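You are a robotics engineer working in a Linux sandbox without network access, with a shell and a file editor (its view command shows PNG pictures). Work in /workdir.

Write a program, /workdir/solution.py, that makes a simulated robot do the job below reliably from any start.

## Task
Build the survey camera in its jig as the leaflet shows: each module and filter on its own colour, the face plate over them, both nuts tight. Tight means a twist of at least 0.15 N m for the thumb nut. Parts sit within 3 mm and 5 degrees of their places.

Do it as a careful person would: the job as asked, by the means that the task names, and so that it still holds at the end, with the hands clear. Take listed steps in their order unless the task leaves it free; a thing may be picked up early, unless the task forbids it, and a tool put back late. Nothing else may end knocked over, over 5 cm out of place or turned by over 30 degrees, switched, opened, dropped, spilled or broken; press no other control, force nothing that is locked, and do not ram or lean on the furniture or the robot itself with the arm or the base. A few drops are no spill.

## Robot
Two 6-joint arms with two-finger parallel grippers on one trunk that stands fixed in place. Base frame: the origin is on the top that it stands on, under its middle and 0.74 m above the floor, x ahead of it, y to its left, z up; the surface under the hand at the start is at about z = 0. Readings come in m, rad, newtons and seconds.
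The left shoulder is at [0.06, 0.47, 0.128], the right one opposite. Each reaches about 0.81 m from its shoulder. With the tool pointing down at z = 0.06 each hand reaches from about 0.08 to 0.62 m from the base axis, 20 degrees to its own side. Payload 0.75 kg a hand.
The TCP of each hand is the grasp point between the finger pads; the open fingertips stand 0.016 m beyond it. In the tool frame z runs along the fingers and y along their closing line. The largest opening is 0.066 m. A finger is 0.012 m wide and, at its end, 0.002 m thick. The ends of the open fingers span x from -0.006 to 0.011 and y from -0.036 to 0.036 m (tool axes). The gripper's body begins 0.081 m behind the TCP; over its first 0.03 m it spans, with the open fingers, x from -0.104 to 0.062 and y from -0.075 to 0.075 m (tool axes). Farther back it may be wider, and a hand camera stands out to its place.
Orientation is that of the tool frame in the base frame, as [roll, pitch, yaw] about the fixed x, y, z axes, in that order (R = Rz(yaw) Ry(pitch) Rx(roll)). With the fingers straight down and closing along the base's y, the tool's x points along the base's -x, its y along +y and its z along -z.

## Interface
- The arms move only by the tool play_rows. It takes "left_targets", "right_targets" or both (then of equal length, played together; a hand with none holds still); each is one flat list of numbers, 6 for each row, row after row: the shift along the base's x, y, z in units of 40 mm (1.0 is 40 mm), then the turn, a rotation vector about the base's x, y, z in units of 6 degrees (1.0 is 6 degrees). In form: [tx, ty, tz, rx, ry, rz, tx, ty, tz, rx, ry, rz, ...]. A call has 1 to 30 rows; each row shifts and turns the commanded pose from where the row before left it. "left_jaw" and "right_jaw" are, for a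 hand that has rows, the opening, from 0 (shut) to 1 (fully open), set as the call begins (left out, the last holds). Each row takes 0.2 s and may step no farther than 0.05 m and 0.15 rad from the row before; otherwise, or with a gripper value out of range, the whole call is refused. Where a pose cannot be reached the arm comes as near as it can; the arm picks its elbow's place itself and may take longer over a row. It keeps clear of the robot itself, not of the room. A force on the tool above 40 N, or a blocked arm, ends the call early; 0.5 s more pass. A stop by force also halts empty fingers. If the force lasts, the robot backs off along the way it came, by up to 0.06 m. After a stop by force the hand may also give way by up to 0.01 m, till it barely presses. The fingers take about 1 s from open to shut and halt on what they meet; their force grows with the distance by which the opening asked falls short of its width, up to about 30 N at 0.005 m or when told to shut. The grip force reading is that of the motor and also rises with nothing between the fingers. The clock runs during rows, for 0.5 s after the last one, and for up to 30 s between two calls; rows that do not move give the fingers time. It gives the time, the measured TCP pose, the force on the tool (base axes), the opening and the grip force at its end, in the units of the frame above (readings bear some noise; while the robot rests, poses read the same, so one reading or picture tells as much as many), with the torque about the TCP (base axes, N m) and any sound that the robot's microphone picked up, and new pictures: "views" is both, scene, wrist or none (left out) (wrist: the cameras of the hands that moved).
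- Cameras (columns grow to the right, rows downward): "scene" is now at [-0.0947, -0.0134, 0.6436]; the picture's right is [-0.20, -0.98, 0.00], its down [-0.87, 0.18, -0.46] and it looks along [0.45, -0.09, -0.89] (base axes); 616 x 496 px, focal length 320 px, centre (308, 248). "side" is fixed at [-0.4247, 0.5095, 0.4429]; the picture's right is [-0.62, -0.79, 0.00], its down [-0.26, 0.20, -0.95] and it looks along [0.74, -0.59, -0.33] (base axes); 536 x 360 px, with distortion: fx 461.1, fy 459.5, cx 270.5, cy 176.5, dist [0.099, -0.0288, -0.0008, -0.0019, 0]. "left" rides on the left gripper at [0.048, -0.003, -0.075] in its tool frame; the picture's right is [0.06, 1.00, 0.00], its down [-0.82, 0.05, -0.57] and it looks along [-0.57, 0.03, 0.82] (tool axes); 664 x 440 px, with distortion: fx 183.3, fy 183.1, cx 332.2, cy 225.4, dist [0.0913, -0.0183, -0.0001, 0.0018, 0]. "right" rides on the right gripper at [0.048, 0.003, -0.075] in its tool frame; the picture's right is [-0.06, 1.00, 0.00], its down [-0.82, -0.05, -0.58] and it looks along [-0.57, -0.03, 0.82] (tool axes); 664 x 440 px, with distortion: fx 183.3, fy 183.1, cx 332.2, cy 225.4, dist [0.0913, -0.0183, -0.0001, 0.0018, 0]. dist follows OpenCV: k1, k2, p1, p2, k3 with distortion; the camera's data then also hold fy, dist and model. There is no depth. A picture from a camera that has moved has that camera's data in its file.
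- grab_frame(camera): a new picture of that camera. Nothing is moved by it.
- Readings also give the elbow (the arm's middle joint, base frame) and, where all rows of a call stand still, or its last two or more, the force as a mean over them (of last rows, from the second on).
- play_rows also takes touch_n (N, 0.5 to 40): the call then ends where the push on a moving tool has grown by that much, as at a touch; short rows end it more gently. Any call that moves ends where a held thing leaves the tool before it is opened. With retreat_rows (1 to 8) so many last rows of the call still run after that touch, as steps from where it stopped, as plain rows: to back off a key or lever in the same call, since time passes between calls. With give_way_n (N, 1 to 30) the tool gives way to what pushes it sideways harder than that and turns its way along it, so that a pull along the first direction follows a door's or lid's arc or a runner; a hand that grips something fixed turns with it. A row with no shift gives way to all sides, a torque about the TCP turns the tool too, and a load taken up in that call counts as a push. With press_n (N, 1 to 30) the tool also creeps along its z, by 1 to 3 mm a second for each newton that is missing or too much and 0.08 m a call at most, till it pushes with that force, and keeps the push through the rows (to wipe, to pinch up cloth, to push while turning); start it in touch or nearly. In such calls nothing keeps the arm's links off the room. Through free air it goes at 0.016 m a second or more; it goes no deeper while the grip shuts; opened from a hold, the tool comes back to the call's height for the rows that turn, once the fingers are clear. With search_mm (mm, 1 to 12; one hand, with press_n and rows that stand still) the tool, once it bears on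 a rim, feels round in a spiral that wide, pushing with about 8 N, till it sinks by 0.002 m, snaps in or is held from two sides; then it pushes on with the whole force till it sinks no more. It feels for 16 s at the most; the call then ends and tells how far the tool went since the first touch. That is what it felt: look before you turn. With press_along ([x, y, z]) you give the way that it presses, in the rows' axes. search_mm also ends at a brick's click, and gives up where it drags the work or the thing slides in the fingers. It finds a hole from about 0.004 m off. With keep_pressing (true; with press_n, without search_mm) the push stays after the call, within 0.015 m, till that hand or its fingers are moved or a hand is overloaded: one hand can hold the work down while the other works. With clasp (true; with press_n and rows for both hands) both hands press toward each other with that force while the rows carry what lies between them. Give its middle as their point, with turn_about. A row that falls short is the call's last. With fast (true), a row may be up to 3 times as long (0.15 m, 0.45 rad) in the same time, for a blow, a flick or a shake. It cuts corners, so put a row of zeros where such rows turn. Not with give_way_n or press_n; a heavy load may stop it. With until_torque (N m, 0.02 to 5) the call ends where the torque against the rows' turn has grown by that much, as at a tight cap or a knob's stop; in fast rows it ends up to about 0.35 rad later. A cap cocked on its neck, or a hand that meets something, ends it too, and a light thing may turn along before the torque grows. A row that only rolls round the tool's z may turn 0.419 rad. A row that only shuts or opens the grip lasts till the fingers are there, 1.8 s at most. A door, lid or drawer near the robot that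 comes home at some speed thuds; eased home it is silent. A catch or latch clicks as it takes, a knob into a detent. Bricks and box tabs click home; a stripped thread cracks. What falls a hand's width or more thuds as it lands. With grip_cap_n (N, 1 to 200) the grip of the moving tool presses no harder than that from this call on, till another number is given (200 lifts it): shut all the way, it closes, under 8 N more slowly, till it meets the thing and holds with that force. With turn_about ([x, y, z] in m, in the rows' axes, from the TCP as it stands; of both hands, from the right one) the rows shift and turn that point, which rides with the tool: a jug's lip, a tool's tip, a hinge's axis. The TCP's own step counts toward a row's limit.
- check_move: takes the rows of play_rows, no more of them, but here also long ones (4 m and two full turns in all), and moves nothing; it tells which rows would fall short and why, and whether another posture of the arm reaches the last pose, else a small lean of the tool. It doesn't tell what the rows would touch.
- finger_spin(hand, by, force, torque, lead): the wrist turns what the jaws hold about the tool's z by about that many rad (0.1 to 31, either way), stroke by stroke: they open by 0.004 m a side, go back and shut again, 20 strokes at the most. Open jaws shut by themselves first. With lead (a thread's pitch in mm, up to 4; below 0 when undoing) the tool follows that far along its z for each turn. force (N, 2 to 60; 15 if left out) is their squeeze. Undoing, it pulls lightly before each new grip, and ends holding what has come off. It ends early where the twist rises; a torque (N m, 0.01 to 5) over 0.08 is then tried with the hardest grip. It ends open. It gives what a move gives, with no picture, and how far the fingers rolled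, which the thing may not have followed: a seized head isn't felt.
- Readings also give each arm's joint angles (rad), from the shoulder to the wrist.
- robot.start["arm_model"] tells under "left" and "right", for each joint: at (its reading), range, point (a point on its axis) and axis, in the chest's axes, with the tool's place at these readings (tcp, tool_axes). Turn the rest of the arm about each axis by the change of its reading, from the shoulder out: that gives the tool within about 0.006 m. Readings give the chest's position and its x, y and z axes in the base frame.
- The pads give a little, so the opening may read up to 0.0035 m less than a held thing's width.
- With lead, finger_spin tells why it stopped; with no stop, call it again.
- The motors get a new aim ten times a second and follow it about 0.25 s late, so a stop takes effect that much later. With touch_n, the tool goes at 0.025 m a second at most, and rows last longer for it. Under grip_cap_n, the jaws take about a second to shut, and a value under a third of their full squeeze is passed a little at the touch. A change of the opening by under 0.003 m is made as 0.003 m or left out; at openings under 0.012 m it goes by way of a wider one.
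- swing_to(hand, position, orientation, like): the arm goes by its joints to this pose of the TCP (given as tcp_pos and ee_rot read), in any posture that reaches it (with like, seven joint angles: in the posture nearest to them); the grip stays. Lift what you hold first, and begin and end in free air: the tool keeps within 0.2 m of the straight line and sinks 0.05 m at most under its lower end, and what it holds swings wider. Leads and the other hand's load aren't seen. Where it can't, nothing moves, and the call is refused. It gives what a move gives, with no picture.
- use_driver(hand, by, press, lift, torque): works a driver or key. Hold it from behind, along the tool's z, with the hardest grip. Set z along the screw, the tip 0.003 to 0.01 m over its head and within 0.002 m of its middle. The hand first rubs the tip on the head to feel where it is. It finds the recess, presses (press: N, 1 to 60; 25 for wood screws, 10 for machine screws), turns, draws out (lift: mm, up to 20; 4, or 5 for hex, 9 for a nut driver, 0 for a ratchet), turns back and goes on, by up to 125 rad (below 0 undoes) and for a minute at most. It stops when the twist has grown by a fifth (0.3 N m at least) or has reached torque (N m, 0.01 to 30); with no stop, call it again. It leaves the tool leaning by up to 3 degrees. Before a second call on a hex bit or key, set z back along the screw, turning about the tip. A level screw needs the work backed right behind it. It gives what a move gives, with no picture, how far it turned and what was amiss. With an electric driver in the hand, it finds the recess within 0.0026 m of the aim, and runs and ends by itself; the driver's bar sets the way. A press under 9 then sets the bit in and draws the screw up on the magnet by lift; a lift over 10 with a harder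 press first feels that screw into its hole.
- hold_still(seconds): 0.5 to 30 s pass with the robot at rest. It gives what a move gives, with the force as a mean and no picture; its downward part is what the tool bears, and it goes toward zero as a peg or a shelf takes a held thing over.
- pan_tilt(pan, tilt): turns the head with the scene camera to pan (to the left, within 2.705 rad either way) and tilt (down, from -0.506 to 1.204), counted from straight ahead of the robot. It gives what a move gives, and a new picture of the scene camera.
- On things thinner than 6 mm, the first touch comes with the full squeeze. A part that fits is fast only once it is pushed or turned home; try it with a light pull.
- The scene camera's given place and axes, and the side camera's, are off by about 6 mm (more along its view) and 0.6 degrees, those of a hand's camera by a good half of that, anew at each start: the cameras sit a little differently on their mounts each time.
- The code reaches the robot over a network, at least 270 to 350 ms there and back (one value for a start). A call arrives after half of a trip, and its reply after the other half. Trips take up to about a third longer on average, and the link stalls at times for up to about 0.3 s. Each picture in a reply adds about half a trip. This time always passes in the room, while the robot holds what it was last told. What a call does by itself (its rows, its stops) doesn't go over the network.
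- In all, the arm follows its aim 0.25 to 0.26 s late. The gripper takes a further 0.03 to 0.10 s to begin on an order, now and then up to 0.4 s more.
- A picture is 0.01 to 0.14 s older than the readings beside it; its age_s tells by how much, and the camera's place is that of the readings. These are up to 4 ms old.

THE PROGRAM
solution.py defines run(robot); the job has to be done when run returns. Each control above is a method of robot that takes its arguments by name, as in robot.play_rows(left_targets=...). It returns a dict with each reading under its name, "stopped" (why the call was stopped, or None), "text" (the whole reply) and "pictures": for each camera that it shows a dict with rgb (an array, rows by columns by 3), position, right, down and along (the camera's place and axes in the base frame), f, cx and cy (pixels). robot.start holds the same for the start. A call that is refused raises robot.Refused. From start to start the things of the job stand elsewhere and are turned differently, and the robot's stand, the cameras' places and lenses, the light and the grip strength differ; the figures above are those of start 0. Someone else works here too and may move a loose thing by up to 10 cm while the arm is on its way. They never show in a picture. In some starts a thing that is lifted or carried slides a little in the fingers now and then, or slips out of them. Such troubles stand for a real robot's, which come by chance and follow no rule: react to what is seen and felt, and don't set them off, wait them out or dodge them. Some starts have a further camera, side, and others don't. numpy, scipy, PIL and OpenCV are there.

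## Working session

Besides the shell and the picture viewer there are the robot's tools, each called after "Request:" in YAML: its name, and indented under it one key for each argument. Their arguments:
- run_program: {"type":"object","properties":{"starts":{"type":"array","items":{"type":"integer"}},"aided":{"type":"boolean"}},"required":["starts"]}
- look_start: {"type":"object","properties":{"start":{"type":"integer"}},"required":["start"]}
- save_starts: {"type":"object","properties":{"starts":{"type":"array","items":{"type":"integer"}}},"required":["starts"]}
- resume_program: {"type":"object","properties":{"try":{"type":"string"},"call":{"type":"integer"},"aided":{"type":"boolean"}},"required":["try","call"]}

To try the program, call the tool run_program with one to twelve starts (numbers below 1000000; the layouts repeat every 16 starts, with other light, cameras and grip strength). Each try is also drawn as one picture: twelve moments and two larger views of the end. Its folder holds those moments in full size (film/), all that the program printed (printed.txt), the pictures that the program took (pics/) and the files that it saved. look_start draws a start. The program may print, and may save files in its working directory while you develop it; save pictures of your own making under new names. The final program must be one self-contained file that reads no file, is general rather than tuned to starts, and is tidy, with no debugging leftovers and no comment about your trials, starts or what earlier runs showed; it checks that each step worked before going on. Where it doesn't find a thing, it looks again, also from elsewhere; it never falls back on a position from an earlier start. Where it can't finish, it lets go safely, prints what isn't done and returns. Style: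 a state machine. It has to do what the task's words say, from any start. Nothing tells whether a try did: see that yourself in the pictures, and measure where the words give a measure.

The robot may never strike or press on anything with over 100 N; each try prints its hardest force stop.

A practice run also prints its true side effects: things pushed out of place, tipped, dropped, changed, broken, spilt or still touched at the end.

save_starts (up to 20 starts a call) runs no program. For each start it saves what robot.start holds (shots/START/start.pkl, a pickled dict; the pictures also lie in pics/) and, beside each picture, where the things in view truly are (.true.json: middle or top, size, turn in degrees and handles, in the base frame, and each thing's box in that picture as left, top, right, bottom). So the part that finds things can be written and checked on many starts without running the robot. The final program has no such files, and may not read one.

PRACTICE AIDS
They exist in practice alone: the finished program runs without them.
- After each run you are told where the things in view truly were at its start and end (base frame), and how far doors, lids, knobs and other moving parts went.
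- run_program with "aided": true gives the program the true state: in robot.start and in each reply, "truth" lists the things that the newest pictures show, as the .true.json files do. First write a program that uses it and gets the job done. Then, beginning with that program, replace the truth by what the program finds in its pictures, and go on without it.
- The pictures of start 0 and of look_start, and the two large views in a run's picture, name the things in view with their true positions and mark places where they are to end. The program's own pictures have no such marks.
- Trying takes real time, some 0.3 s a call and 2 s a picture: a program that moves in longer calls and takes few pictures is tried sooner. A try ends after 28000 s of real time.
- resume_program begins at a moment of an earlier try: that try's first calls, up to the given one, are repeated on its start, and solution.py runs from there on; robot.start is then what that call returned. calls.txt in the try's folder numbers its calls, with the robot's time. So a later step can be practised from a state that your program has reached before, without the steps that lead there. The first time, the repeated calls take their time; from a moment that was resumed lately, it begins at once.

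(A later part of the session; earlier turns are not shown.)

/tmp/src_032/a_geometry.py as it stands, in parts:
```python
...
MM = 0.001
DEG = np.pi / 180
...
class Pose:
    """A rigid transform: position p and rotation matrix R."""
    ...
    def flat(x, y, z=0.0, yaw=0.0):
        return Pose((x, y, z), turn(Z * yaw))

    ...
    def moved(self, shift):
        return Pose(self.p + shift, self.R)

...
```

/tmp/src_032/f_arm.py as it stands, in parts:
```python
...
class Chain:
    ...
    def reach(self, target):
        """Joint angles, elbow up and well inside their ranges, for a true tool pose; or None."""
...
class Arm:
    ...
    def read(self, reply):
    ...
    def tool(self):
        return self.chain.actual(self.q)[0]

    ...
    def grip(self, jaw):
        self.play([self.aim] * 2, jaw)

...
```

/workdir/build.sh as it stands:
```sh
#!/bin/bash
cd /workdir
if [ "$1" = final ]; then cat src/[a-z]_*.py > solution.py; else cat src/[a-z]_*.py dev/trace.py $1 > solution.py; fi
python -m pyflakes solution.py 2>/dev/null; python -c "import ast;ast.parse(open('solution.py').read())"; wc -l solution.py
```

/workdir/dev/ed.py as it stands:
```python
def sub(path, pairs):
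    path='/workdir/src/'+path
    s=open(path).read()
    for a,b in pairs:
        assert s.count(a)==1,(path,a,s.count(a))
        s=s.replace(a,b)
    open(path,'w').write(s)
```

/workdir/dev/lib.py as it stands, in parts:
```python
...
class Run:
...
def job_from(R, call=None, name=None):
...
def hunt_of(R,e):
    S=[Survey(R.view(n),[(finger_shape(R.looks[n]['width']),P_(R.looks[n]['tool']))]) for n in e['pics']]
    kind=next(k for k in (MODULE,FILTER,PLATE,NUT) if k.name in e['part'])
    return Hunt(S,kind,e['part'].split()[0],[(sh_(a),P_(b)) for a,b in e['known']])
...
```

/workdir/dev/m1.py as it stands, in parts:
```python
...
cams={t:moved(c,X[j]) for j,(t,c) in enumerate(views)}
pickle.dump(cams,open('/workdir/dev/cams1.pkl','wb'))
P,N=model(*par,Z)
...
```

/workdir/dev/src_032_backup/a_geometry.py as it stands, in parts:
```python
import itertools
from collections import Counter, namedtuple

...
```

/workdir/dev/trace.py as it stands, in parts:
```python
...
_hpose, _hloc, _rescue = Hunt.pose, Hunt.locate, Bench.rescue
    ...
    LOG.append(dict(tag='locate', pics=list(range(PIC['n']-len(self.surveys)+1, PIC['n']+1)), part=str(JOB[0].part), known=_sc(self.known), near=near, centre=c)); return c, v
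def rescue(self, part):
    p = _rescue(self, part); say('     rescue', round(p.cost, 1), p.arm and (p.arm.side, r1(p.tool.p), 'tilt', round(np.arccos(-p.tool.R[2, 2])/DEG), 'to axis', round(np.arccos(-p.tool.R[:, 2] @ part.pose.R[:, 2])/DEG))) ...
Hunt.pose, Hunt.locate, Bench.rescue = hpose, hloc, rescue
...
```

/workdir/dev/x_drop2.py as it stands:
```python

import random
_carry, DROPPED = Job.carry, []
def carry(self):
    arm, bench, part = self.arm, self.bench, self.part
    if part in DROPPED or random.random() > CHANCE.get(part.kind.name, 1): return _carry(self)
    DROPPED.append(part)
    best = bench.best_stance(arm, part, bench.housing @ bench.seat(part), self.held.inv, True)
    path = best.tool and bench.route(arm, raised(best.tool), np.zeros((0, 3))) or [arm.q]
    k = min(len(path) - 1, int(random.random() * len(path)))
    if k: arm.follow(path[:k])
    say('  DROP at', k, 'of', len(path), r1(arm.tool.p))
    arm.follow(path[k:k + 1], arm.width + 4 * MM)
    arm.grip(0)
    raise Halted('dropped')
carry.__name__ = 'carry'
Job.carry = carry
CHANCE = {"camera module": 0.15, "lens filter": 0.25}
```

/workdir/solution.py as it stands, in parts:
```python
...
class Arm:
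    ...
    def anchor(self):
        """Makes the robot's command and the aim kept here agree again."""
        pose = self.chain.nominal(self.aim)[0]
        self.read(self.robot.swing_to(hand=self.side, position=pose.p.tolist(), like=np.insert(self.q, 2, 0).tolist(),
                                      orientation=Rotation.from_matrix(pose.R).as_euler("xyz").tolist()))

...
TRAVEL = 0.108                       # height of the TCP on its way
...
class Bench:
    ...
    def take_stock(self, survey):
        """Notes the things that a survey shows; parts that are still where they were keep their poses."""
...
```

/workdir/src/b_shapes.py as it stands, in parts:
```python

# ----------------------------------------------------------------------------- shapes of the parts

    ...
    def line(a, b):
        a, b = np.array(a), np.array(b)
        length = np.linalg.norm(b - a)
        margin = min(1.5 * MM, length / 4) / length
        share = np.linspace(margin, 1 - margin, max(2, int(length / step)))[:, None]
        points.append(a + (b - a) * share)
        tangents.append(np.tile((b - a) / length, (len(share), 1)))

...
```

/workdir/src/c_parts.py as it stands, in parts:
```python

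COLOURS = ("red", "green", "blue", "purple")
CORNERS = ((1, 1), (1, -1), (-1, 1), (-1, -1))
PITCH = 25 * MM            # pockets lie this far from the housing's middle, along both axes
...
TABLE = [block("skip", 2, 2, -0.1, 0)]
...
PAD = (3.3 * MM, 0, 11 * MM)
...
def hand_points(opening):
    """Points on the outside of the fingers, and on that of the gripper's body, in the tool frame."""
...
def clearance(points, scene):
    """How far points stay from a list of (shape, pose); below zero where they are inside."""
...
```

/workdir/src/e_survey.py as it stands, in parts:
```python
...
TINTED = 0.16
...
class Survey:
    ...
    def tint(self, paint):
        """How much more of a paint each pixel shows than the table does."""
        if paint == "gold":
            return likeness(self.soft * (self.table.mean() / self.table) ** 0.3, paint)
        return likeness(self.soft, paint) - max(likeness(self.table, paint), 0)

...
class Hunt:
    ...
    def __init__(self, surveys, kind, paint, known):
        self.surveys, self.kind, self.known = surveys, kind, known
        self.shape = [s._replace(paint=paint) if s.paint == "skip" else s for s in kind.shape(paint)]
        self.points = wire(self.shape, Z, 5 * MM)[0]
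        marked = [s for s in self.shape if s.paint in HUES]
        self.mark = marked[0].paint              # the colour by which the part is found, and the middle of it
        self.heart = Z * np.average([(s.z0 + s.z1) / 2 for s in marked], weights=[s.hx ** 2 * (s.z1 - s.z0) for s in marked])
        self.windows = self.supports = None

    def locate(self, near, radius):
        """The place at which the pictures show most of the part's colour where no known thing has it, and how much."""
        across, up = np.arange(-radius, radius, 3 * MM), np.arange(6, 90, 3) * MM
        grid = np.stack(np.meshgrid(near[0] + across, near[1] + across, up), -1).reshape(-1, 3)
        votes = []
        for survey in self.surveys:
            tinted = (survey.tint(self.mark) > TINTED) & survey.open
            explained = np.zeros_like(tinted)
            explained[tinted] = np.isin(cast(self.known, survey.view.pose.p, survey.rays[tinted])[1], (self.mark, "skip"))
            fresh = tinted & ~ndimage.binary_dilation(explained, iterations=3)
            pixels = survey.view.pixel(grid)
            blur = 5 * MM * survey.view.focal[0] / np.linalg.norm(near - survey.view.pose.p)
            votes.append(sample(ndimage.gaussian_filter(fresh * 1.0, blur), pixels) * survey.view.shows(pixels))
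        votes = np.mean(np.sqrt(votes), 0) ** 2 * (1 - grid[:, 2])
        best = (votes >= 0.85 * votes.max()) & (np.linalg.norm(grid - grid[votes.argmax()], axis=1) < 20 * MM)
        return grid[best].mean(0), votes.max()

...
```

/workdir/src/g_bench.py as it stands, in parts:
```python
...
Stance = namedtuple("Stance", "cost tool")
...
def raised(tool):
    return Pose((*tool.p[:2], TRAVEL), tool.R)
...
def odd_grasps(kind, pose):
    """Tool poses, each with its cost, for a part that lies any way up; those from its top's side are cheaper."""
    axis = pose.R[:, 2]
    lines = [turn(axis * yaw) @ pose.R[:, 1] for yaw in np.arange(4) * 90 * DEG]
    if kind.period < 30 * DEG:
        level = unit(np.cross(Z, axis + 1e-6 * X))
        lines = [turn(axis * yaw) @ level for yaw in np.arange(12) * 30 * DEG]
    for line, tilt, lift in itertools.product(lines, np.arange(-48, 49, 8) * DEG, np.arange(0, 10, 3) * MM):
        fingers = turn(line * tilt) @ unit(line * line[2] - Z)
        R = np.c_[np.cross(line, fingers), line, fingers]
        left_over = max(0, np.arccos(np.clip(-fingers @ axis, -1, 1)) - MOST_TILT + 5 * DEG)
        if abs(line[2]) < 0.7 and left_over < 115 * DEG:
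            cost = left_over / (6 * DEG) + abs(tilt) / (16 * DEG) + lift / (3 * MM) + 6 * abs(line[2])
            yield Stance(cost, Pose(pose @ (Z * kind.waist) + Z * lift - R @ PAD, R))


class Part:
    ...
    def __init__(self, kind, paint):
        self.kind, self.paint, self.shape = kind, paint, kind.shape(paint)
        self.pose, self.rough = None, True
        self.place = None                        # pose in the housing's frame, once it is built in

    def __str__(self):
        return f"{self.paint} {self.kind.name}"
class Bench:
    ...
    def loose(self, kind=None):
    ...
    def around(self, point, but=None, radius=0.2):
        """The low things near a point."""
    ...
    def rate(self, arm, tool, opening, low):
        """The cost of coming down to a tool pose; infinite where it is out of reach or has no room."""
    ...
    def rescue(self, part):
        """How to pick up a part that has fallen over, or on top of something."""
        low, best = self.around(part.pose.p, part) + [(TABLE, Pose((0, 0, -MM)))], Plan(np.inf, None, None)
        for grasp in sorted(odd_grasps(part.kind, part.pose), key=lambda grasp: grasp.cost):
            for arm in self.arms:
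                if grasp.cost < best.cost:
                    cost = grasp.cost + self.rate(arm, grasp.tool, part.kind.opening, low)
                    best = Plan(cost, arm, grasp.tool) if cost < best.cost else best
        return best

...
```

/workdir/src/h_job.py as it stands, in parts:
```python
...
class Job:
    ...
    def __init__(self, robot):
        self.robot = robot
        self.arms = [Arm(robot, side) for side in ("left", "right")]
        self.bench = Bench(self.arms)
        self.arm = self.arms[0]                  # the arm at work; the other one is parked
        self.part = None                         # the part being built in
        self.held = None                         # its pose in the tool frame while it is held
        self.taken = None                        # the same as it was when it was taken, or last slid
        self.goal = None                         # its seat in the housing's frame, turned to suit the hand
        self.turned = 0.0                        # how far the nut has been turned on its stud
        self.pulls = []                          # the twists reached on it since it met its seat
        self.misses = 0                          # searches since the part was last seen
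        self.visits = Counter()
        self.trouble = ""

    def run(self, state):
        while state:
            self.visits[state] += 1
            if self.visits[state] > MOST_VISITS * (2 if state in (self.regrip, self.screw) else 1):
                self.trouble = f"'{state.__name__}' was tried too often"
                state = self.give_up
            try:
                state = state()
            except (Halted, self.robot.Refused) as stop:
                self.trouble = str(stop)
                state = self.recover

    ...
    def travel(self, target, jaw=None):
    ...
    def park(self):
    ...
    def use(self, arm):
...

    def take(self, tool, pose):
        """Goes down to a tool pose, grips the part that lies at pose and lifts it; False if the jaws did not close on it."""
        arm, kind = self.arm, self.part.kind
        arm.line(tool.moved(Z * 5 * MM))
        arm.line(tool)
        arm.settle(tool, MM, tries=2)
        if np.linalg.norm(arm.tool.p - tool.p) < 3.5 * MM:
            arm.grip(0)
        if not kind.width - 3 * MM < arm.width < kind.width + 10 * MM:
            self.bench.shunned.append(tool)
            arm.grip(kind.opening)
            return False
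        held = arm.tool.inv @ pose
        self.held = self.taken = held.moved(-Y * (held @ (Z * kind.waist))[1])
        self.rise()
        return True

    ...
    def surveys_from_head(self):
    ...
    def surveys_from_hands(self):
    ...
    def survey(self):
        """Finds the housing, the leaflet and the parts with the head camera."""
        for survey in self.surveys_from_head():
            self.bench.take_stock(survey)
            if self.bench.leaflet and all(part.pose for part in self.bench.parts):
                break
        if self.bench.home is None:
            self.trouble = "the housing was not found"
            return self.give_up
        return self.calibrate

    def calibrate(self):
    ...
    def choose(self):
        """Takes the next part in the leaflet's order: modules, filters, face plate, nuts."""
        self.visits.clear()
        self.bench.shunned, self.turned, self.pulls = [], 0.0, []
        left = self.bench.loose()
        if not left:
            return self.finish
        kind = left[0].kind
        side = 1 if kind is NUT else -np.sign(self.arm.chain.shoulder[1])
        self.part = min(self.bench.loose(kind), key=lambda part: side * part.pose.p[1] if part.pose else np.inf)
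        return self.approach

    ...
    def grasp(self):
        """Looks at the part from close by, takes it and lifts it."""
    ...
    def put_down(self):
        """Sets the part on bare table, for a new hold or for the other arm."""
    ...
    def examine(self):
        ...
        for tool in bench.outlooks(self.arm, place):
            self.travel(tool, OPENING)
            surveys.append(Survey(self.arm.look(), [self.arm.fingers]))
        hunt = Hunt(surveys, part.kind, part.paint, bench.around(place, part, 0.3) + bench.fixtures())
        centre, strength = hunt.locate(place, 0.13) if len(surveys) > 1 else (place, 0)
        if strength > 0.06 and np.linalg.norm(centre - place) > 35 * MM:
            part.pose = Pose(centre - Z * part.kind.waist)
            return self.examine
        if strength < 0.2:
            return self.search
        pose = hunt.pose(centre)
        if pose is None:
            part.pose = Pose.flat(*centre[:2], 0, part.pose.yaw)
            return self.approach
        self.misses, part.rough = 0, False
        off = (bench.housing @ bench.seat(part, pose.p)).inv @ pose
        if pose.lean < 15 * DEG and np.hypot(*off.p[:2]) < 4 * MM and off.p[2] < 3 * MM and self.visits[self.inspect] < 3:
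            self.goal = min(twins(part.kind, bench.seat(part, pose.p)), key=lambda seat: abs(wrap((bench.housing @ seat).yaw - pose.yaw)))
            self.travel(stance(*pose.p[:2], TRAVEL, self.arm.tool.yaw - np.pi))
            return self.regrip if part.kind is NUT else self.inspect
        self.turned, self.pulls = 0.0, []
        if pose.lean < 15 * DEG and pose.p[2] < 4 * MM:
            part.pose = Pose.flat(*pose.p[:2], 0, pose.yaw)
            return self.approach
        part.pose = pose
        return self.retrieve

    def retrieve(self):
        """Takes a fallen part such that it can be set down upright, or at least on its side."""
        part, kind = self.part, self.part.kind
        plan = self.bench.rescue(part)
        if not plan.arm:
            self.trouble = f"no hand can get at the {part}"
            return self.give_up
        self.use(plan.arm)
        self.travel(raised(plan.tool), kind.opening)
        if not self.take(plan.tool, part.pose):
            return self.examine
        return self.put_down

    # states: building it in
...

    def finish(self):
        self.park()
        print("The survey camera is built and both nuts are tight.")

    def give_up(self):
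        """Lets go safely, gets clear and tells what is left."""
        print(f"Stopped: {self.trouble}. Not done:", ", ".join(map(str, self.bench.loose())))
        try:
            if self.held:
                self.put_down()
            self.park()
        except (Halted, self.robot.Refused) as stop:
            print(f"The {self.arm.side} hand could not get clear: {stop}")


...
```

View /workdir/view/a.png

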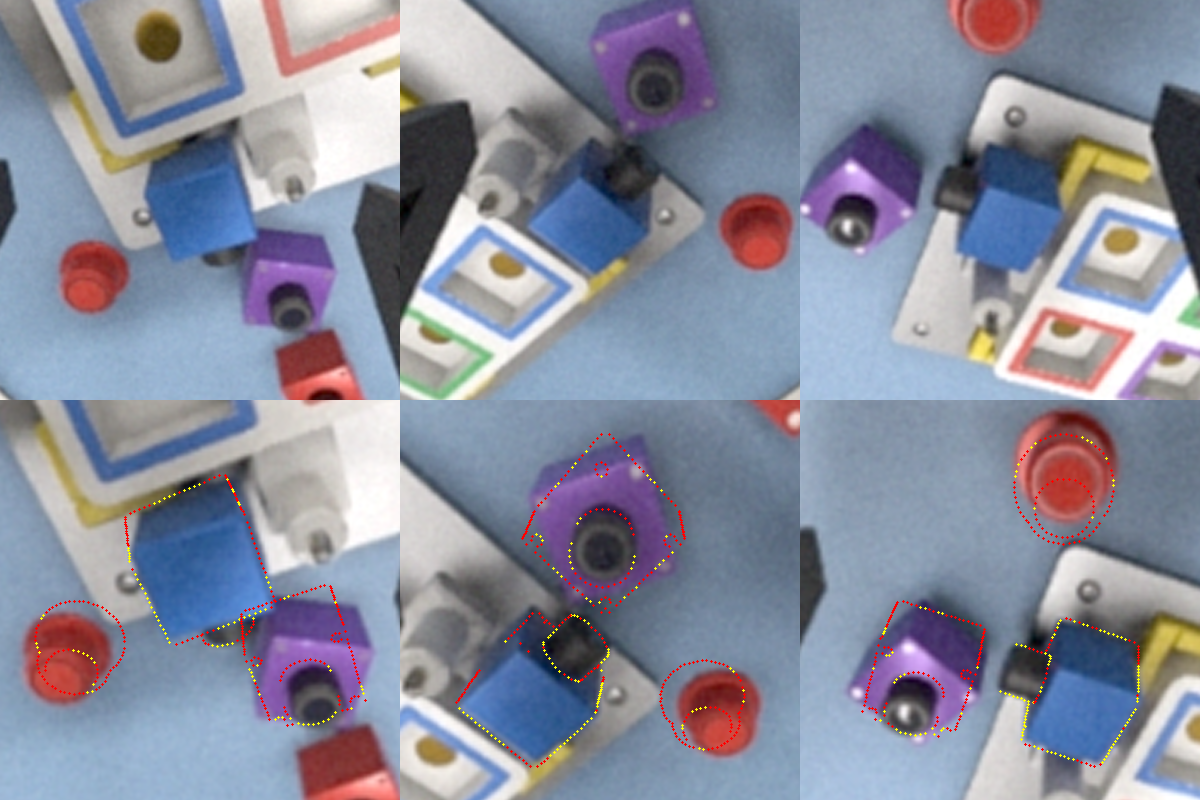

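```bash
cd /workdir/dev && cat > /tmp/p3.py <<'EOF'
import sys; sys.path.insert(0,'/workdir/dev')
from ed import sub
sub('e_survey.py',[
("""        self.mark = marked[0].paint              # the colour by which the part is found, and the middle of it
""","""        self.mark = marked[0]                    # the coloured piece by which the part is found, and the middle of its colour
"""),
("""(survey.tint(self.mark) > TINTED)""","""(survey.tint(self.mark.paint) > TINTED)"""),
("""(self.mark, "skip"))""","""(self.mark.paint, "skip"))"""),
("""            blur = 5 * MM * survey""","""            blur = 0.4 * self.mark.hx * survey"""),
])
sub('g_bench.py',[
("""    for line, tilt, lift in itertools.product(lines, np.arange(-48, 49, 8) * DEG, np.arange(0, 10, 3) * MM):
""","""    for line, tilt, lift, outward in itertools.product(lines, np.arange(-48, 49, 8) * DEG, np.arange(0, 10, 3) * MM, (0, 0.7)):
"""),
("""lift / (3 * MM) + 6 * abs(line[2])
            yield Stance(cost, Pose(pose @ (Z * kind.waist) + Z * lift - R @ PAD, R))
""","""lift / (3 * MM) + 6 * abs(line[2]) + 10 * outward
            height = kind.waist + outward * (kind.top - kind.waist)
            yield Stance(cost, Pose(pose @ (Z * height) + Z * lift - R @ PAD, R))
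"""),
])
sub('h_job.py',[
("""        if strength < 0.2:
            return self.search
        pose = hunt.pose(centre)
        if pose is None:
            part.pose = Pose.flat(*centre[:2], 0, part.pose.yaw)
            return self.approach
""","""        pose = hunt.pose(centre) if strength > 0.2 else None
        if pose is None:
            return self.approach if part.pose.p[2] < 4 * MM else self.search
"""),
("""        if pose.lean < 15 * DEG and pose.p[2] < 4 * MM:""","""        if pose.lean < 25 * DEG and pose.p[2] < 4 * MM:"""),
])
EOF
python /tmp/p3.py; cat > t12.py <<'EOF'
from lib import *
import time
R=Run('036_start94'); j=job_from(R,name='retrieve'); b=j.bench; part=j.part
t=time.time(); p=b.rescue(part); print(p.cost,p.tool and (p.tool.p,p.tool.R),time.time()-t)
for name in ('036_start91','036_start93','035_start87'):
    R=Run(name)
    for e in R.L:
        if e['tag']=='locate' and 'plate' in e['part']:
            H=hunt_of(R,e); c,v=H.locate(e['near'],.13); p=H.pose(c) if v>.2 else None; print(name,e['near'],c,round(v,2),p and (p.p,round(p.lean/DEG),round(p.yaw/DEG)))
EOF
python t12.py
```

```text
inf None 1.676435947418213
036_start91 [0.2311 0.0083 0.0648] [ 0.2121 -0.1217  0.087 ] 0.02 None
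036_start91 [ 0.228 -0.144  0.015] [ 0.227  -0.145   0.0465] 0.83 (array([ 0.2273, -0.1379,  0.022 ]), 17, 91)
036_start91 [ 0.36  -0.27   0.015] [ 0.3595 -0.2695  0.023 ] 0.38 (array([ 0.359 , -0.27  , -0.0015]), 0, 0)
036_start91 [ 0.354 -0.267  0.015] [ 0.3598 -0.2699  0.0229] 0.38 (array([ 0.3593, -0.2694, -0.0011]), 0, -180)
036_start91 [0.2311 0.0083 0.0648] [ 0.1079 -0.1148  0.0129] 0.0 None
036_start91 [ 0.36  -0.27   0.015] [ 0.3599 -0.2697  0.0223] 0.38 (array([ 0.3594, -0.2697, -0.0012]), 0, -180)
036_start91 [ 0.354 -0.267  0.015] [ 0.3594 -0.2697  0.0236] 0.38 (array([ 0.3594, -0.2697, -0.0014]), 0, -180)
036_start91 [0.2311 0.0083 0.0648] [ 0.1079 -0.1148  0.0129] 0.0 None
036_start91 [ 0.36  -0.27   0.015] [ 0.3595 -0.2695  0.023 ] 0.37 (array([ 0.3595, -0.2695, -0.0015]), 0, 180)
036_start93 [ 0.36  -0.354  0.015] [ 0.3646 -0.3507  0.0257] 0.39 (array([ 0.3651, -0.3509, -0.0003]), 0, 51)
036_start93 [0.2808 0.0167 0.0651] [ 0.1576 -0.1065  0.0129] 0.0 None
036_start93 [ 0.363 -0.351  0.015] [ 0.3643 -0.3505  0.0255] 0.38 (array([ 0.3648, -0.351 , -0.0005]), 0, 51)
036_start93 [ 0.36  -0.354  0.015] [ 0.3643 -0.3505  0.0255] 0.39 (array([ 0.3651, -0.3511,  0.0005]), 1, 51)
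036_start93 [0.2808 0.0167 0.0651] [ 0.1576 -0.1065  0.0129] 0.0 None
036_start93 [ 0.363 -0.351  0.015] [ 0.3645 -0.351   0.0255] 0.38 (array([ 0.3648, -0.351 , -0.0005]), 0, 52)
035_start87 [0.2434 0.0162 0.0654] [ 0.1497 -0.0425  0.0141] 0.11 None
035_start87 [0.2434 0.0162 0.0654] [ 0.15   -0.0422  0.0141] 0.11 None
```

```bash
cd /workdir/dev && cat > t13.py <<'EOF'
from lib import *
R=Run('036_start94'); j=job_from(R,name='retrieve'); b=j.bench; part=j.part
low=b.around(part.pose.p, part) + [(TABLE, Pose((0, 0, -MM)))]
for op in (.047,.039):
    f,body=hand_points(op); res=[]
    for g in odd_grasps(part.kind,part.pose):
        c=[clearance(g.tool@f,[t]) for t in low]
        res.append((round(float(min(c))*1000,1),round(float(g.cost),1),[a.chain.reach(g.tool) is not None for a in j.arms],g.tool.R[:,2].round(2).tolist(),low[int(np.argmin(c))][0][0].paint,len(low[int(np.argmin(c))][0])))
    for r in sorted(res)[::-1][:10]: print(op,r)
EOF
python t13.py
```

```text
0.047 (1.5, 15.5, [True, False], [0.11, -0.53, -0.84], 'white', 13)
0.047 (1.5, 14.7, [True, False], [0.1, -0.64, -0.76], 'white', 13)
0.047 (1.5, 14.5, [True, False], [0.11, -0.53, -0.84], 'white', 13)
0.047 (1.5, 13.7, [True, False], [0.1, -0.64, -0.76], 'white', 13)
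0.047 (1.5, 13.5, [True, False], [0.11, -0.53, -0.84], 'white', 13)
0.047 (1.5, 12.7, [True, False], [0.1, -0.64, -0.76], 'white', 13)
0.047 (1.5, 12.5, [True, False], [0.11, -0.53, -0.84], 'white', 13)
0.047 (1.5, 11.7, [True, False], [0.1, -0.64, -0.76], 'white', 13)
0.047 (1.4, 13.8, [False, False], [0.09, -0.74, -0.66], 'white', 13)
0.047 (1.4, 12.8, [False, False], [0.09, -0.74, -0.66], 'white', 13)
0.039 (3.9, 13.8, [False, False], [0.09, -0.74, -0.66], 'white', 13)
0.039 (3.5, 14.7, [True, False], [0.1, -0.64, -0.76], 'white', 13)
0.039 (3.5, 14.7, [True, False], [0.1, -0.64, -0.76], 'white', 13)
0.039 (3.5, 13.7, [True, False], [0.1, -0.64, -0.76], 'white', 13)
0.039 (3.5, 12.7, [True, False], [0.1, -0.64, -0.76], 'white', 13)
0.039 (3.5, 11.7, [True, False], [0.1, -0.64, -0.76], 'white', 13)
0.039 (3.3, 15.5, [True, False], [0.11, -0.53, -0.84], 'white', 13)
0.039 (3.3, 14.5, [True, False], [0.11, -0.53, -0.84], 'white', 13)
0.039 (3.3, 13.5, [True, False], [0.11, -0.53, -0.84], 'white', 13)
0.039 (3.3, 12.8, [False, False], [0.09, -0.74, -0.66], 'purple', 6)
```

```bash
cd /workdir/dev && cat > /tmp/p4.py <<'EOF'
import sys; sys.path.insert(0,'/workdir/dev')
from ed import sub
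sub('g_bench.py',[
("def rescue(self, part):","def rescue(self, part, opening):"),
("self.rate(arm, grasp.tool, part.kind.opening, low)","self.rate(arm, grasp.tool, opening, low)"),
("""        self.place = None                        # pose in the housing's frame, once it is built in
""","""        self.place = None                        # pose in the housing's frame, once it is built in
        self.put_off = False                     # it waits for the others of its kind, which may be in the way
"""),
])
sub('h_job.py',[
("""        arm, kind = self.arm, self.part.kind
        arm.line(tool.moved(Z * 5 * MM))
""","""        arm, kind, opening = self.arm, self.part.kind, self.arm.width
        arm.line(tool.moved(Z * 5 * MM))
"""),
("""            self.bench.shunned.append(tool)
            arm.grip(kind.opening)
""","""            self.bench.shunned.append(tool)
            arm.grip(opening)
"""),
("""        plan = self.bench.rescue(part)
        if not plan.arm:
            self.trouble = f"no hand can get at the {part}"
            return self.give_up
        self.use(plan.arm)
        self.travel(raised(plan.tool), kind.opening)
        if not self.take(plan.tool, part.pose):
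            return self.examine
        return self.put_down
""","""        for opening in (kind.opening, kind.release):
            plan = self.bench.rescue(part, opening)
            if plan.arm:
                self.use(plan.arm)
                self.travel(raised(plan.tool), opening)
                return self.put_down if self.take(plan.tool, part.pose) else self.examine
        if not part.put_off and len(self.bench.loose(kind)) > 1:
            part.put_off = True
            return self.choose
        self.trouble = f"no hand can get at the {part}"
        return self.give_up
"""),
("""key=lambda part: side * part.pose.p[1] if part.pose else np.inf)""","""key=lambda part: (part.put_off, side * part.pose.p[1] if part.pose else np.inf))"""),
])
s=open('/workdir/dev/trace.py').read()
s=s.replace("def rescue(self, part):\n    p = _rescue(self, part);","def rescue(self, part, opening):\n    p = _rescue(self, part, opening);")
open('/workdir/dev/trace.py','w').write(s)
EOF
python /tmp/p4.py; cd ..; sed -i 's/^CHANCE = .*/CHANCE = {"camera module": 0.4, "lens filter": 0.3, "thumb nut": 0.5}/' dev/x_drop2.py; ./build.sh dev/x_drop2.py
```

```text
1991 solution.py
```

Request:
run_program:
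  starts: [95,96,97,98]
  aided: true

```text
start 95: the program ran to its end; ended at 1235 s after 512 calls; force stops 0; side effects: none; picture: runs/037_start95/film.png
truly, at the start (base frame, m): blue camera module middle [0.47, 0.179, 0.02], turned 166.0 degrees; blue lens filter middle [0.082, -0.147, 0.009], turned 8.0 degrees; green camera module middle [0.417, 0.013, 0.02], turned -176.0 degrees; green lens filter middle [0.398, 0.101, 0.009], turned -167.0 degrees; red camera module middle [0.443, 0.378, 0.02], turned 86.0 degrees; red lens filter middle [0.297, 0.197, 0.009], turned -175.0 degrees; purple camera module middle [0.307, 0.288, 0.02], turned -161.0 degrees; purple lens filter middle [0.205, -0.011, 0.009], turned 86.0 degrees; face plate middle [0.296, -0.344, 0.013], turned 176.0 degrees; thumb nut middle [0.24, 0.3, 0.011], turned -39.0 degrees; thumb nut middle [0.113, 0.065, 0.011], turned -5.0 degrees; camera housing middle [0.288, 0.02, 0.032], turned -90.0 degrees; leaflet middle [0.634, 0.097, 0.133], turned -99.0 degrees
truly, at the end (base frame, m): blue camera module middle [0.314, 0.045, 0.036], turned -91.0 degrees; blue lens filter middle [0.314, 0.045, 0.052], turned 37.0 degrees; green camera module middle [0.313, -0.005, 0.036], turned 179.0 degrees; green lens filter middle [0.313, -0.005, 0.052], turned -77.0 degrees; red camera module middle [0.263, 0.046, 0.036], turned 179.0 degrees; red lens filter middle [0.263, 0.046, 0.052], turned 96.0 degrees; purple camera module middle [0.263, -0.004, 0.036], turned 179.0 degrees; purple lens filter middle [0.263, -0.004, 0.052], turned 91.0 degrees; face plate middle [0.288, 0.02, 0.058], turned -91.0 degrees; thumb nut middle [0.289, 0.088, 0.06], turned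 101.0 degrees; thumb nut middle [0.288, -0.048, 0.06], turned 163.0 degrees; torch middle [0.663, 0.54, 0.022], turned -94.0 degrees; tablet computer middle [0.663, -0.5, 0.004], turned -86.0 degrees
The survey camera is built and both nuts are tight.
visits to trouble states: {'recover': 4, 'search': 5, 'retrieve': 1, 'put_down': 1}

start 96: the program ran to its end; ended at 1667 s after 678 calls; force stops 0; side effects: none; picture: runs/037_start96/film.png
truly, at the start (base frame, m): blue camera module middle [0.323, 0.182, 0.02], turned -180.0 degrees; blue lens filter middle [0.164, -0.367, 0.009], turned 87.0 degrees; green camera module middle [0.38, 0.078, 0.02], turned 115.0 degrees; green lens filter middle [0.39, -0.016, 0.009], turned 14.0 degrees; red camera module middle [0.4, 0.196, 0.02], turned -83.0 degrees; red lens filter middle [0.222, -0.235, 0.009], turned -7.0 degrees; purple camera module middle [0.301, 0.337, 0.02], turned 11.0 degrees; purple lens filter middle [0.394, -0.323, 0.009], turned 44.0 degrees; face plate middle [0.329, -0.47, 0.013], turned 75.0 degrees; thumb nut middle [0.134, 0.025, 0.011], turned -76.0 degrees; thumb nut middle [0.236, 0.261, 0.011], turned -54.0 degrees; camera housing middle [0.288, -0.08, 0.032], turned -90.0 degrees; leaflet middle [0.567, -0.019, 0.133], turned -88.0 degrees
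truly, at the end (base frame, m): blue camera module middle [0.313, -0.055, 0.036], turned 179.0 degrees; blue lens filter middle [0.313, -0.054, 0.052], turned 94.0 degrees; green camera module middle [0.312, -0.105, 0.036], turned 179.0 degrees; green lens filter middle [0.313, -0.105, 0.052], turned 141.0 degrees; red camera module middle [0.263, -0.055, 0.036], turned 179.0 degrees; red lens filter middle [0.263, -0.054, 0.052], turned -39.0 degrees; purple camera module middle [0.263, -0.104, 0.036], turned -1.0 degrees; purple lens filter middle [0.263, -0.104, 0.052], turned -166.0 degrees; face plate middle [0.288, -0.08, 0.058], turned -91.0 degrees; thumb nut middle [0.287, -0.148, 0.06], turned -4.0 degrees; thumb nut middle [0.289, -0.012, 0.06], turned -122.0 degrees; camera housing middle [0.288, -0.08, 0.032], turned -91.0 degrees; torch middle [0.663, 0.44, 0.022], turned -94.0 degrees
The survey camera is built and both nuts are tight.
visits to trouble states: {'recover': 7, 'search': 8, 'retrieve': 4, 'put_down': 3}

start 97: the program ran to its end; ended at 1354 s after 575 calls; force stops 0; side effects: none; picture: runs/037_start97/film.png
truly, at the start (base frame, m): blue camera module middle [0.282, 0.289, 0.02], turned -112.0 degrees; blue lens filter middle [0.182, -0.06, 0.009], turned -144.0 degrees; green camera module middle [0.436, 0.458, 0.02], turned 170.0 degrees; green lens filter middle [0.342, -0.006, 0.009], turned 97.0 degrees; red camera module middle [0.285, 0.539, 0.02], turned 32.0 degrees; red lens filter middle [0.387, 0.077, 0.009], turned 31.0 degrees; purple camera module middle [0.443, 0.302, 0.02], turned -71.0 degrees; purple lens filter middle [0.28, -0.009, 0.009], turned -164.0 degrees; face plate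 middle [0.186, -0.289, 0.013], turned -124.0 degrees; thumb nut middle [0.33, 0.357, 0.011], turned -5.0 degrees; thumb nut middle [0.075, 0.11, 0.011], turned 58.0 degrees; camera housing middle [0.288, 0.12, 0.032], turned -90.0 degrees; leaflet middle [0.56, 0.027, 0.133], turned -82.0 degrees
truly, at the end (base frame, m): blue camera module middle [0.313, 0.145, 0.036], turned -1.0 degrees; blue lens filter middle [0.314, 0.145, 0.052], turned 35.0 degrees; green camera module middle [0.312, 0.095, 0.036], turned -91.0 degrees; green lens filter middle [0.312, 0.095, 0.052], turned 159.0 degrees; red camera module middle [0.264, 0.146, 0.036], turned -1.0 degrees; red lens filter middle [0.264, 0.146, 0.052], turned 30.0 degrees; purple camera module middle [0.262, 0.096, 0.036], turned 89.0 degrees; purple lens filter middle [0.262, 0.096, 0.052], turned 135.0 degrees; face plate middle [0.288, 0.121, 0.058], turned -91.0 degrees; thumb nut middle [0.289, 0.188, 0.06], turned -40.0 degrees; thumb nut middle [0.287, 0.052, 0.06], turned 166.0 degrees; camera housing middle [0.288, 0.12, 0.032], turned -91.0 degrees; tablet computer middle [0.663, -0.4, 0.004], turned -86.0 degrees
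The survey camera is built and both nuts are tight.
visits to trouble states: {'recover': 3, 'search': 3, 'retrieve': 2, 'put_down': 2}

start 98: the program ran to its end; ended at 1744 s after 697 calls; force stops 0; side effects: none; picture: runs/037_start98/film.png
truly, at the start (base frame, m): blue camera module middle [0.389, -0.177, 0.02], turned -180.0 degrees; blue lens filter middle [0.087, -0.054, 0.009], turned -117.0 degrees; green camera module middle [0.443, -0.028, 0.02], turned 53.0 degrees; green lens filter middle [0.375, -0.083, 0.009], turned 19.0 degrees; red camera module middle [0.146, 0.199, 0.02], turned 179.0 degrees; red lens filter middle [0.296, 0.109, 0.009], turned 138.0 degrees; purple camera module middle [0.102, 0.296, 0.02], turned 86.0 degrees; purple lens filter middle [0.286, -0.323, 0.009], turned -177.0 degrees; face plate middle [0.359, -0.431, 0.013], turned 175.0 degrees; thumb nut middle [0.455, 0.182, 0.011], turned 117.0 degrees; thumb nut middle [0.391, 0.194, 0.011], turned 36.0 degrees; camera housing middle [0.288, -0.08, 0.032], turned -90.0 degrees; leaflet middle [0.653, -0.136, 0.133], turned -90.0 degrees
truly, at the end (base frame, m): blue camera module middle [0.313, -0.055, 0.036], turned 90.0 degrees; blue lens filter middle [0.313, -0.054, 0.052], turned -108.0 degrees; green camera module middle [0.312, -0.105, 0.036], turned -1.0 degrees; green lens filter middle [0.312, -0.104, 0.052], turned -13.0 degrees; red camera module middle [0.263, -0.054, 0.036], turned -1.0 degrees; red lens filter middle [0.263, -0.054, 0.052], turned -13.0 degrees; purple camera module middle [0.262, -0.104, 0.036], turned -91.0 degrees; purple lens filter middle [0.262, -0.104, 0.052], turned 152.0 degrees; face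 plate middle [0.288, -0.08, 0.058], turned -91.0 degrees; thumb nut middle [0.287, -0.148, 0.06], turned 176.0 degrees; thumb nut middle [0.289, -0.012, 0.06], turned -161.0 degrees; torch middle [0.663, 0.44, 0.022], turned -94.0 degrees; tablet computer middle [0.663, -0.6, 0.004], turned -86.0 degrees
The survey camera is built and both nuts are tight.
visits to trouble states: {'recover': 6, 'search': 7, 'retrieve': 5, 'put_down': 6}
```

```bash
cd /workdir/dev && cat > /tmp/p5.py <<'EOF'
import sys; sys.path.insert(0,'/workdir/dev')
from ed import sub
sub('a_geometry.py',[
("import itertools\nfrom collections",'''"""Builds the survey camera in its jig: four modules, four filters, the face plate, two thumb nuts.

The head camera finds the things roughly. Each arm then measures its own errors against the housing,
and from there on all poses come from fitting the edges of simple shapes to the hand cameras' pictures.
The class Job at the end is the state machine:

    begin -> survey -> calibrate -> choose -> approach -> grasp -> carry -> ... -> choose -> finish
    module, filter, plate:  carry -> seat -> inspect
    nut:                    carry -> start_thread -> regrip <-> screw, tighten
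    on trouble:             put_down, search -> examine -> retrieve, recover, give_up
"""
import itertools
from collections'''),
])
sub('c_parts.py',[("\nCOLOURS = (","# ----------------------------------------------------------------------------- the things of the job\n\nCOLOURS = (")])
sub('b_shapes.py',[("shapes of the parts","shapes")])
sub('h_job.py',[
("""        self.trouble = ""

""","""        self.trouble = ""
        self.mishaps = (Halted, robot.Refused, ValueError)

"""),
("""            except (Halted, self.robot.Refused) as stop:
                self.trouble""","""            except self.mishaps as stop:
                self.trouble"""),
("""    def take(self, tool, pose):""",'''    def get_clear(self):
        """Opens the fingers, unless they carry a loose part, and lifts the hand."""
        arm = self.arm
        if self.turned or self.held and arm.width < self.part.kind.width / 2:
            self.held = None
        if not self.held and arm.width > 10 * MM:
            arm.grip(arm.width + 10 * MM)
        arm.line(Pose((*arm.tool.p[:2], max(TRAVEL, arm.tool.p[2])), arm.tool.R))
        arm.anchor()

    def take(self, tool, pose):'''),
('''        """Finds the housing, the leaflet and the parts with the head camera."""
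        for survey in self.surveys_from_head():
            self.bench.take_stock(survey)
            if self.bench.leaflet and all(part.pose for part in self.bench.parts):
                break
        if self.bench.home is None:
            self.trouble = "the housing was not found"
            return self.give_up
        return self.calibrate
''','''        """Finds the housing, the leaflet and the parts with the head camera; failing the housing, from the hands."""
        bench = self.bench
        for survey in self.surveys_from_head():
            bench.take_stock(survey)
            if bench.leaflet and all(part.pose for part in bench.parts):
                break
        surveys = self.surveys_from_hands()
        while bench.home is None and (survey := next(surveys, None)):
            bench.take_stock(survey)
        if bench.home is None:
            self.trouble = "the housing was not found"
            return self.give_up
        return self.calibrate
'''),
('''        arm = self.arm
        if self.bench.home is None:
            return self.survey
        if self.held and arm.width < self.part.kind.width / 2:
            self.held = None
        if self.turned or not self.held and arm.width > 10 * MM:
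            self.held = None
            arm.grip(arm.width + 10 * MM)
        arm.line(Pose((*arm.tool.p[:2], max(TRAVEL, arm.tool.p[2])), arm.tool.R))
        arm.anchor()
        if self.part is None:
            return self.calibrate
''','''        self.get_clear()
        if self.bench.home is None:
            return self.begin
        if self.part is None:
            return self.calibrate
'''),
("""        try:
            if self.held:
                self.put_down()
            self.park()
        except (Halted, self.robot.Refused) as stop:""","""        try:
            self.get_clear()
            if self.held:
                self.put_down()
            self.park()
        except self.mishaps as stop:"""),
('''    def finish(self):
''','''    def finish(self):
        """Takes the hand clear of the finished camera."""
'''),
])
EOF
python /tmp/p5.py; cd ..; ./build.sh final; sed -n 1,30p solution.py; grep -n "the things of the job" -B5 -A3 solution.py; awk 'length>135' solution.py | wc -l; grep -n "#" solution.py | grep -v -- "-----" | cut -c1-170
python - <<'EOF'
import cv2,glob
f=sorted(glob.glob('/workdir/runs/037_start97/pics/*scene.png'))[1]
im=cv2.imread(f); print(f,im.shape)
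cv2.imwrite('/workdir/view/a.png',cv2.resize(im[0:260,100:520],None,fx=3.2,fy=3.2,interpolation=cv2.INTER_CUBIC))
EOF
```

```text
1910 solution.py
"""Builds the survey camera in its jig: four modules, four filters, the face plate, two thumb nuts.

The head camera finds the things roughly. Each arm then measures its own errors against the housing,
and from there on all poses come from fitting the edges of simple shapes to the hand cameras' pictures.
The class Job at the end is the state machine:

    begin -> survey -> calibrate -> choose -> approach -> grasp -> carry -> ... -> choose -> finish
    module, filter, plate:  carry -> seat -> inspect
    nut:                    carry -> start_thread -> regrip <-> screw, tighten
    on trouble:             put_down, search -> examine -> retrieve, recover, give_up
"""
import itertools
from collections import Counter, namedtuple

import cv2
import numpy as np
from scipy import ndimage
from scipy.spatial.transform import Rotation

# ----------------------------------------------------------------------------- geometry

MM = 0.001
DEG = np.pi / 180
X, Y, Z = np.eye(3)


def turn(vector):
    """Rotation matrix of a rotation vector."""
    return cv2.Rodrigues(np.asarray(vector, float))[0]

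179-            for post in posts:
180-                line((*post, s.z0), (*post, s.z1))
181-    return np.vstack(points), np.vstack(tangents)
182-
183-
184:# ----------------------------------------------------------------------------- the things of the job
185-
186-COLOURS = ("red", "green", "blue", "purple")
187-CORNERS = ((1, 1), (1, -1), (-1, 1), (-1, -1))
--
517-        inside |= np.linalg.norm(across, axis=-1) < s.hx if s.round else np.all(across < (s.hx, s.hy), -1)
518-    return inside
519-
520-
521-class Survey:
522:    """A picture of the table, searched for the things of the job."""
523-
524-    def __init__(self, view, hidden=()):
525-        self.view = view
2
91:# An upright cylinder or box. Three paints are special: "hole" is cut out of the other solids of its
92:# shape, "line" is only a thin dark outline, and "skip" hides things but has no edges of its own.
188:PITCH = 25 * MM            # pockets lie this far from the housing's middle, along both axes
189:STUD = 68 * MM             # and the studs this far along its y
190:RIM = 28.5 * MM            # heights above the table
194:BODY = 26 * MM             # height of a module without its lens barrel
196:SHEET = 2.8 * MM           # thickness of the face plate
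197:SEAT = FLOOR + 0.5 * MM    # underside of a seated module
243:# width: what the jaws read on it; opening, release: the jaws before taking it and after letting it go;
244:# tips: the fingertips' height over its underside; pad: the point of the tool that is put on its axis;
245:# top: where the gripped stretch ends; period: the turn after which it looks the same (small if round);
246:# entry: how far above its seat it first meets the work; sunk: below this the work leads it home;
247:# waist: the height on its axis at which it is taken when it has fallen.
373:SWELLS = np.array([0.3, 0.4])        # pixels
645:        self.mark = marked[0]                    # the coloured piece by which the part is found, and the middle of its colour
727:JOINTS = [0, 1, 3, 4, 5, 6]          # the readings list a seventh, fixed joint
730:TIP = np.array([3.6, 0, 16]) * MM    # middle of the fingertips' end in the tool frame
731:PLAY = np.array([2, 18, 4, 1.5, 2.2, 2]) * 1e-3      # half of each joint's friction band, rad
732:WOUND = 2.85                         # a stroke of the wrist goes from this roll to its opposite
733:ENCODER = 0.5e-3                     # noise of a joint reading, rad
734:# Expected size of an arm's errors: joint zeros, sag per metre of lever, its stand, its camera's mount.
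885:        self.aim = self.q.copy()                 # the joints' command
887:        self.sense = np.sign(self.chain.nominal(self.q)[1][5, 5])      # the wrists mirror each other
890:        self.sightings = []                      # (joints, camera pose, information) from the housing
893:    # readings and calibration
967:    # moves
1058:TRAVEL = 0.108                       # height of the TCP on its way
1123:        self.place = None                        # pose in the housing's frame, once it is built in
1124:        self.put_off = False                     # it waits for the others of its kind, which may be in the way
1138:        self.shunned = []                        # tool poses at which something did not work
1140:    # the state of the table
1229:    # planning
1254:            return best                          # a stretched arm is too unsteady to start a thread
1348:PRESS = 6 * MM                       # a command this far below the stud's tip gives some 2 N
1349:FIRST_TURN = 1.6                     # rad
1350:QUICK_TURN = 34                      # so much turning cannot yet bring a nut to its seat
1352:LEAD = 0.8 * MM / (2 * np.pi)        # of the thread, per rad
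1353:SEATED_TWIST = 0.11                  # readings in N m; they include the friction of the wrist
1355:ENOUGH_TWIST = 0.18                  # if three pulls reach it, each from a new hold
1357:PULL_STEP = 0.025                    # rad
1358:MOST_VISITS = 12                     # of one state for one part
1361:CLOSE = (5, 4, 3, 2, 1.5, 1.5)       # pixels searched across each edge, round by round
1362:FIRM_HOLD = (MM, 0.6 * MM, 1.2 * MM, 0.012, 0.02, 0.015)     # how far a held part may shift and turn, in the tool's axes
1383:        self.arm = self.arms[0]                  # the arm at work; the other one is parked
1384:        self.part = None                         # the part being built in
1385:        self.held = None                         # its pose in the tool frame while it is held
1386:        self.taken = None                        # the same as it was when it was taken, or last slid
1387:        self.goal = None                         # its seat in the housing's frame, turned to suit the hand
1388:        self.turned = 0.0                        # how far the nut has been turned on its stud
1389:        self.pulls = []                          # the twists reached on it since it met its seat
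1390:        self.misses = 0                          # searches since the part was last seen
1407:    # moves
1473:    # looking
1499:        prior = tool @ self.taken if kind is NUT else before      # a nut's outline tells little of its distance
1565:    # states: getting ready
1610:    # states: fetching a part
1694:    # states: a part is not where or as it should be
1757:    # states: building it in
1880:    # states: ending
/workdir/runs/037_start97/pics/006_scene.png (496, 616, 3)
```

View /workdir/view/a.png

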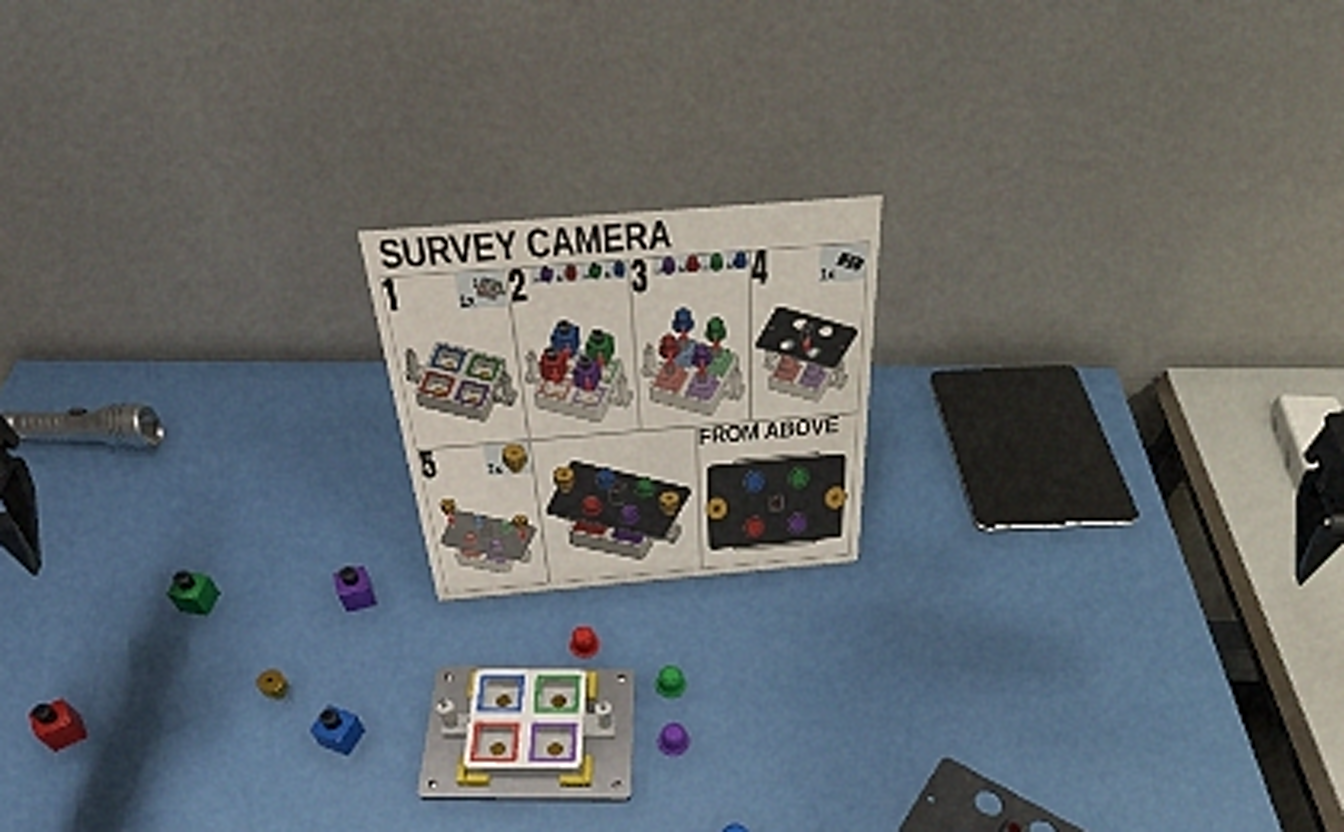

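```bash
cd /workdir && ./build.sh && cat dev/summ.py dev/nuts.py dev/slips.py
```

```text
1995 solution.py
import sys,glob,re
from collections import Counter
for pat in sys.argv[1:]:
  for d in sorted(glob.glob(f'/workdir/runs/{pat}*')):
    try: T=open(d+'/say.txt').read().split('\n')
    except: continue
    st=[l.split()[0] for l in T if l[:1].isupper() and l.split()[0].isupper()]
    ab=dict(BEGIN='',SURVEY='',CALIBRATE='cal ',CHOOSE=' |',APPROACH='a',GRASP='g',CARRY='c',SEAT='s',INSPECT='i',PUT_DOWN='P',SEARCH='?',RECOVER='!',START_THREAD='t',SCREW='w',REGRIP='',TIGHTEN='T',FINISH=' DONE',GIVE_UP=' GAVE UP',RETRIEVE='U',EXAMINE='e')
    t=re.findall(r't=([\d.]+)',' '.join(T))
    print(d.split('/')[-1],''.join(ab.get(s,s) for s in st),t[-1] if t else '','CRASH' if any('Traceback' in l for l in T) else '')
"""how far past its seat each nut was turned (aided runs)"""
import sys,glob,pickle,numpy as np
for pat in sys.argv[1:]:
  for d in sorted(glob.glob(f'/workdir/runs/{pat}*')):
    try: L=pickle.load(open(d+'/log.pkl','rb'))
    except Exception: continue
    out=[];cur=None;state=None
    for e in L:
        if e['tag']=='state':
            state=e['name']
            if state=='choose':
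                if cur: cur['pulls']=e['snap'].get('pulls')
                cur=None
            if state=='start_thread' and cur is None: cur=dict(y=[],g=None); out.append(cur)
            if cur: cur['turned']=e['snap']['turned']; cur['pulls']=e['snap'].get('pulls')
        if e['tag']=='look' and cur is not None and e['truth']:
            T=[t for t in e['truth'] if t['name']=='thumb nut' and np.linalg.norm(np.array(t['centre'][:2])-e['tool'][0][:2])<.02]
            if not T: continue
            if state=='start_thread': cur['y0']=T[0]['yaw']; cur['y']=[]
            elif 'y0' in cur and T[0]['centre'][2]<.0608: cur['y'].append(round((cur['y0']-T[0]['yaw']+180)%360-180))
    print(d.split('/')[-1],' | '.join(f"past {c['y']} turned {c['turned']:.1f} pulls {np.round(c['pulls'] or [],2).tolist()}" for c in out))
import sys,glob,pickle,numpy as np
for pat in sys.argv[1:]:
  for d in sorted(glob.glob(f'/workdir/runs/{pat}*')):
    try: L=pickle.load(open(d+'/log.pkl','rb'))
    except Exception: continue
    out=[];cur=None;state=None
    for e in L:
        if e['tag']=='state':
            state=e['name']
            if state=='carry': cur=[]; out.append(cur)
        if e['tag']=='look' and e['held'] is not None and e['truth'] and cur is not None:
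            name=e['part'].replace('gold ','').replace('black ','')
            T=[t for t in e['truth'] if t['name']==name]
            if not T: cur.append(f"{state[0]}:gone"); continue
            t=min(T,key=lambda t:np.linalg.norm(np.array(t['centre'])-e['tool'][0]))
            if not cur: cur.append(name.split()[-1][:3])
            cur.append(f"{state[0]}{(e['tool'][0][2]-t['centre'][2])*1000:.0f}/{t.get('tilt')}")
    print(d.split('/')[-1],' | '.join(' '.join(c[:4]) for c in out))
```

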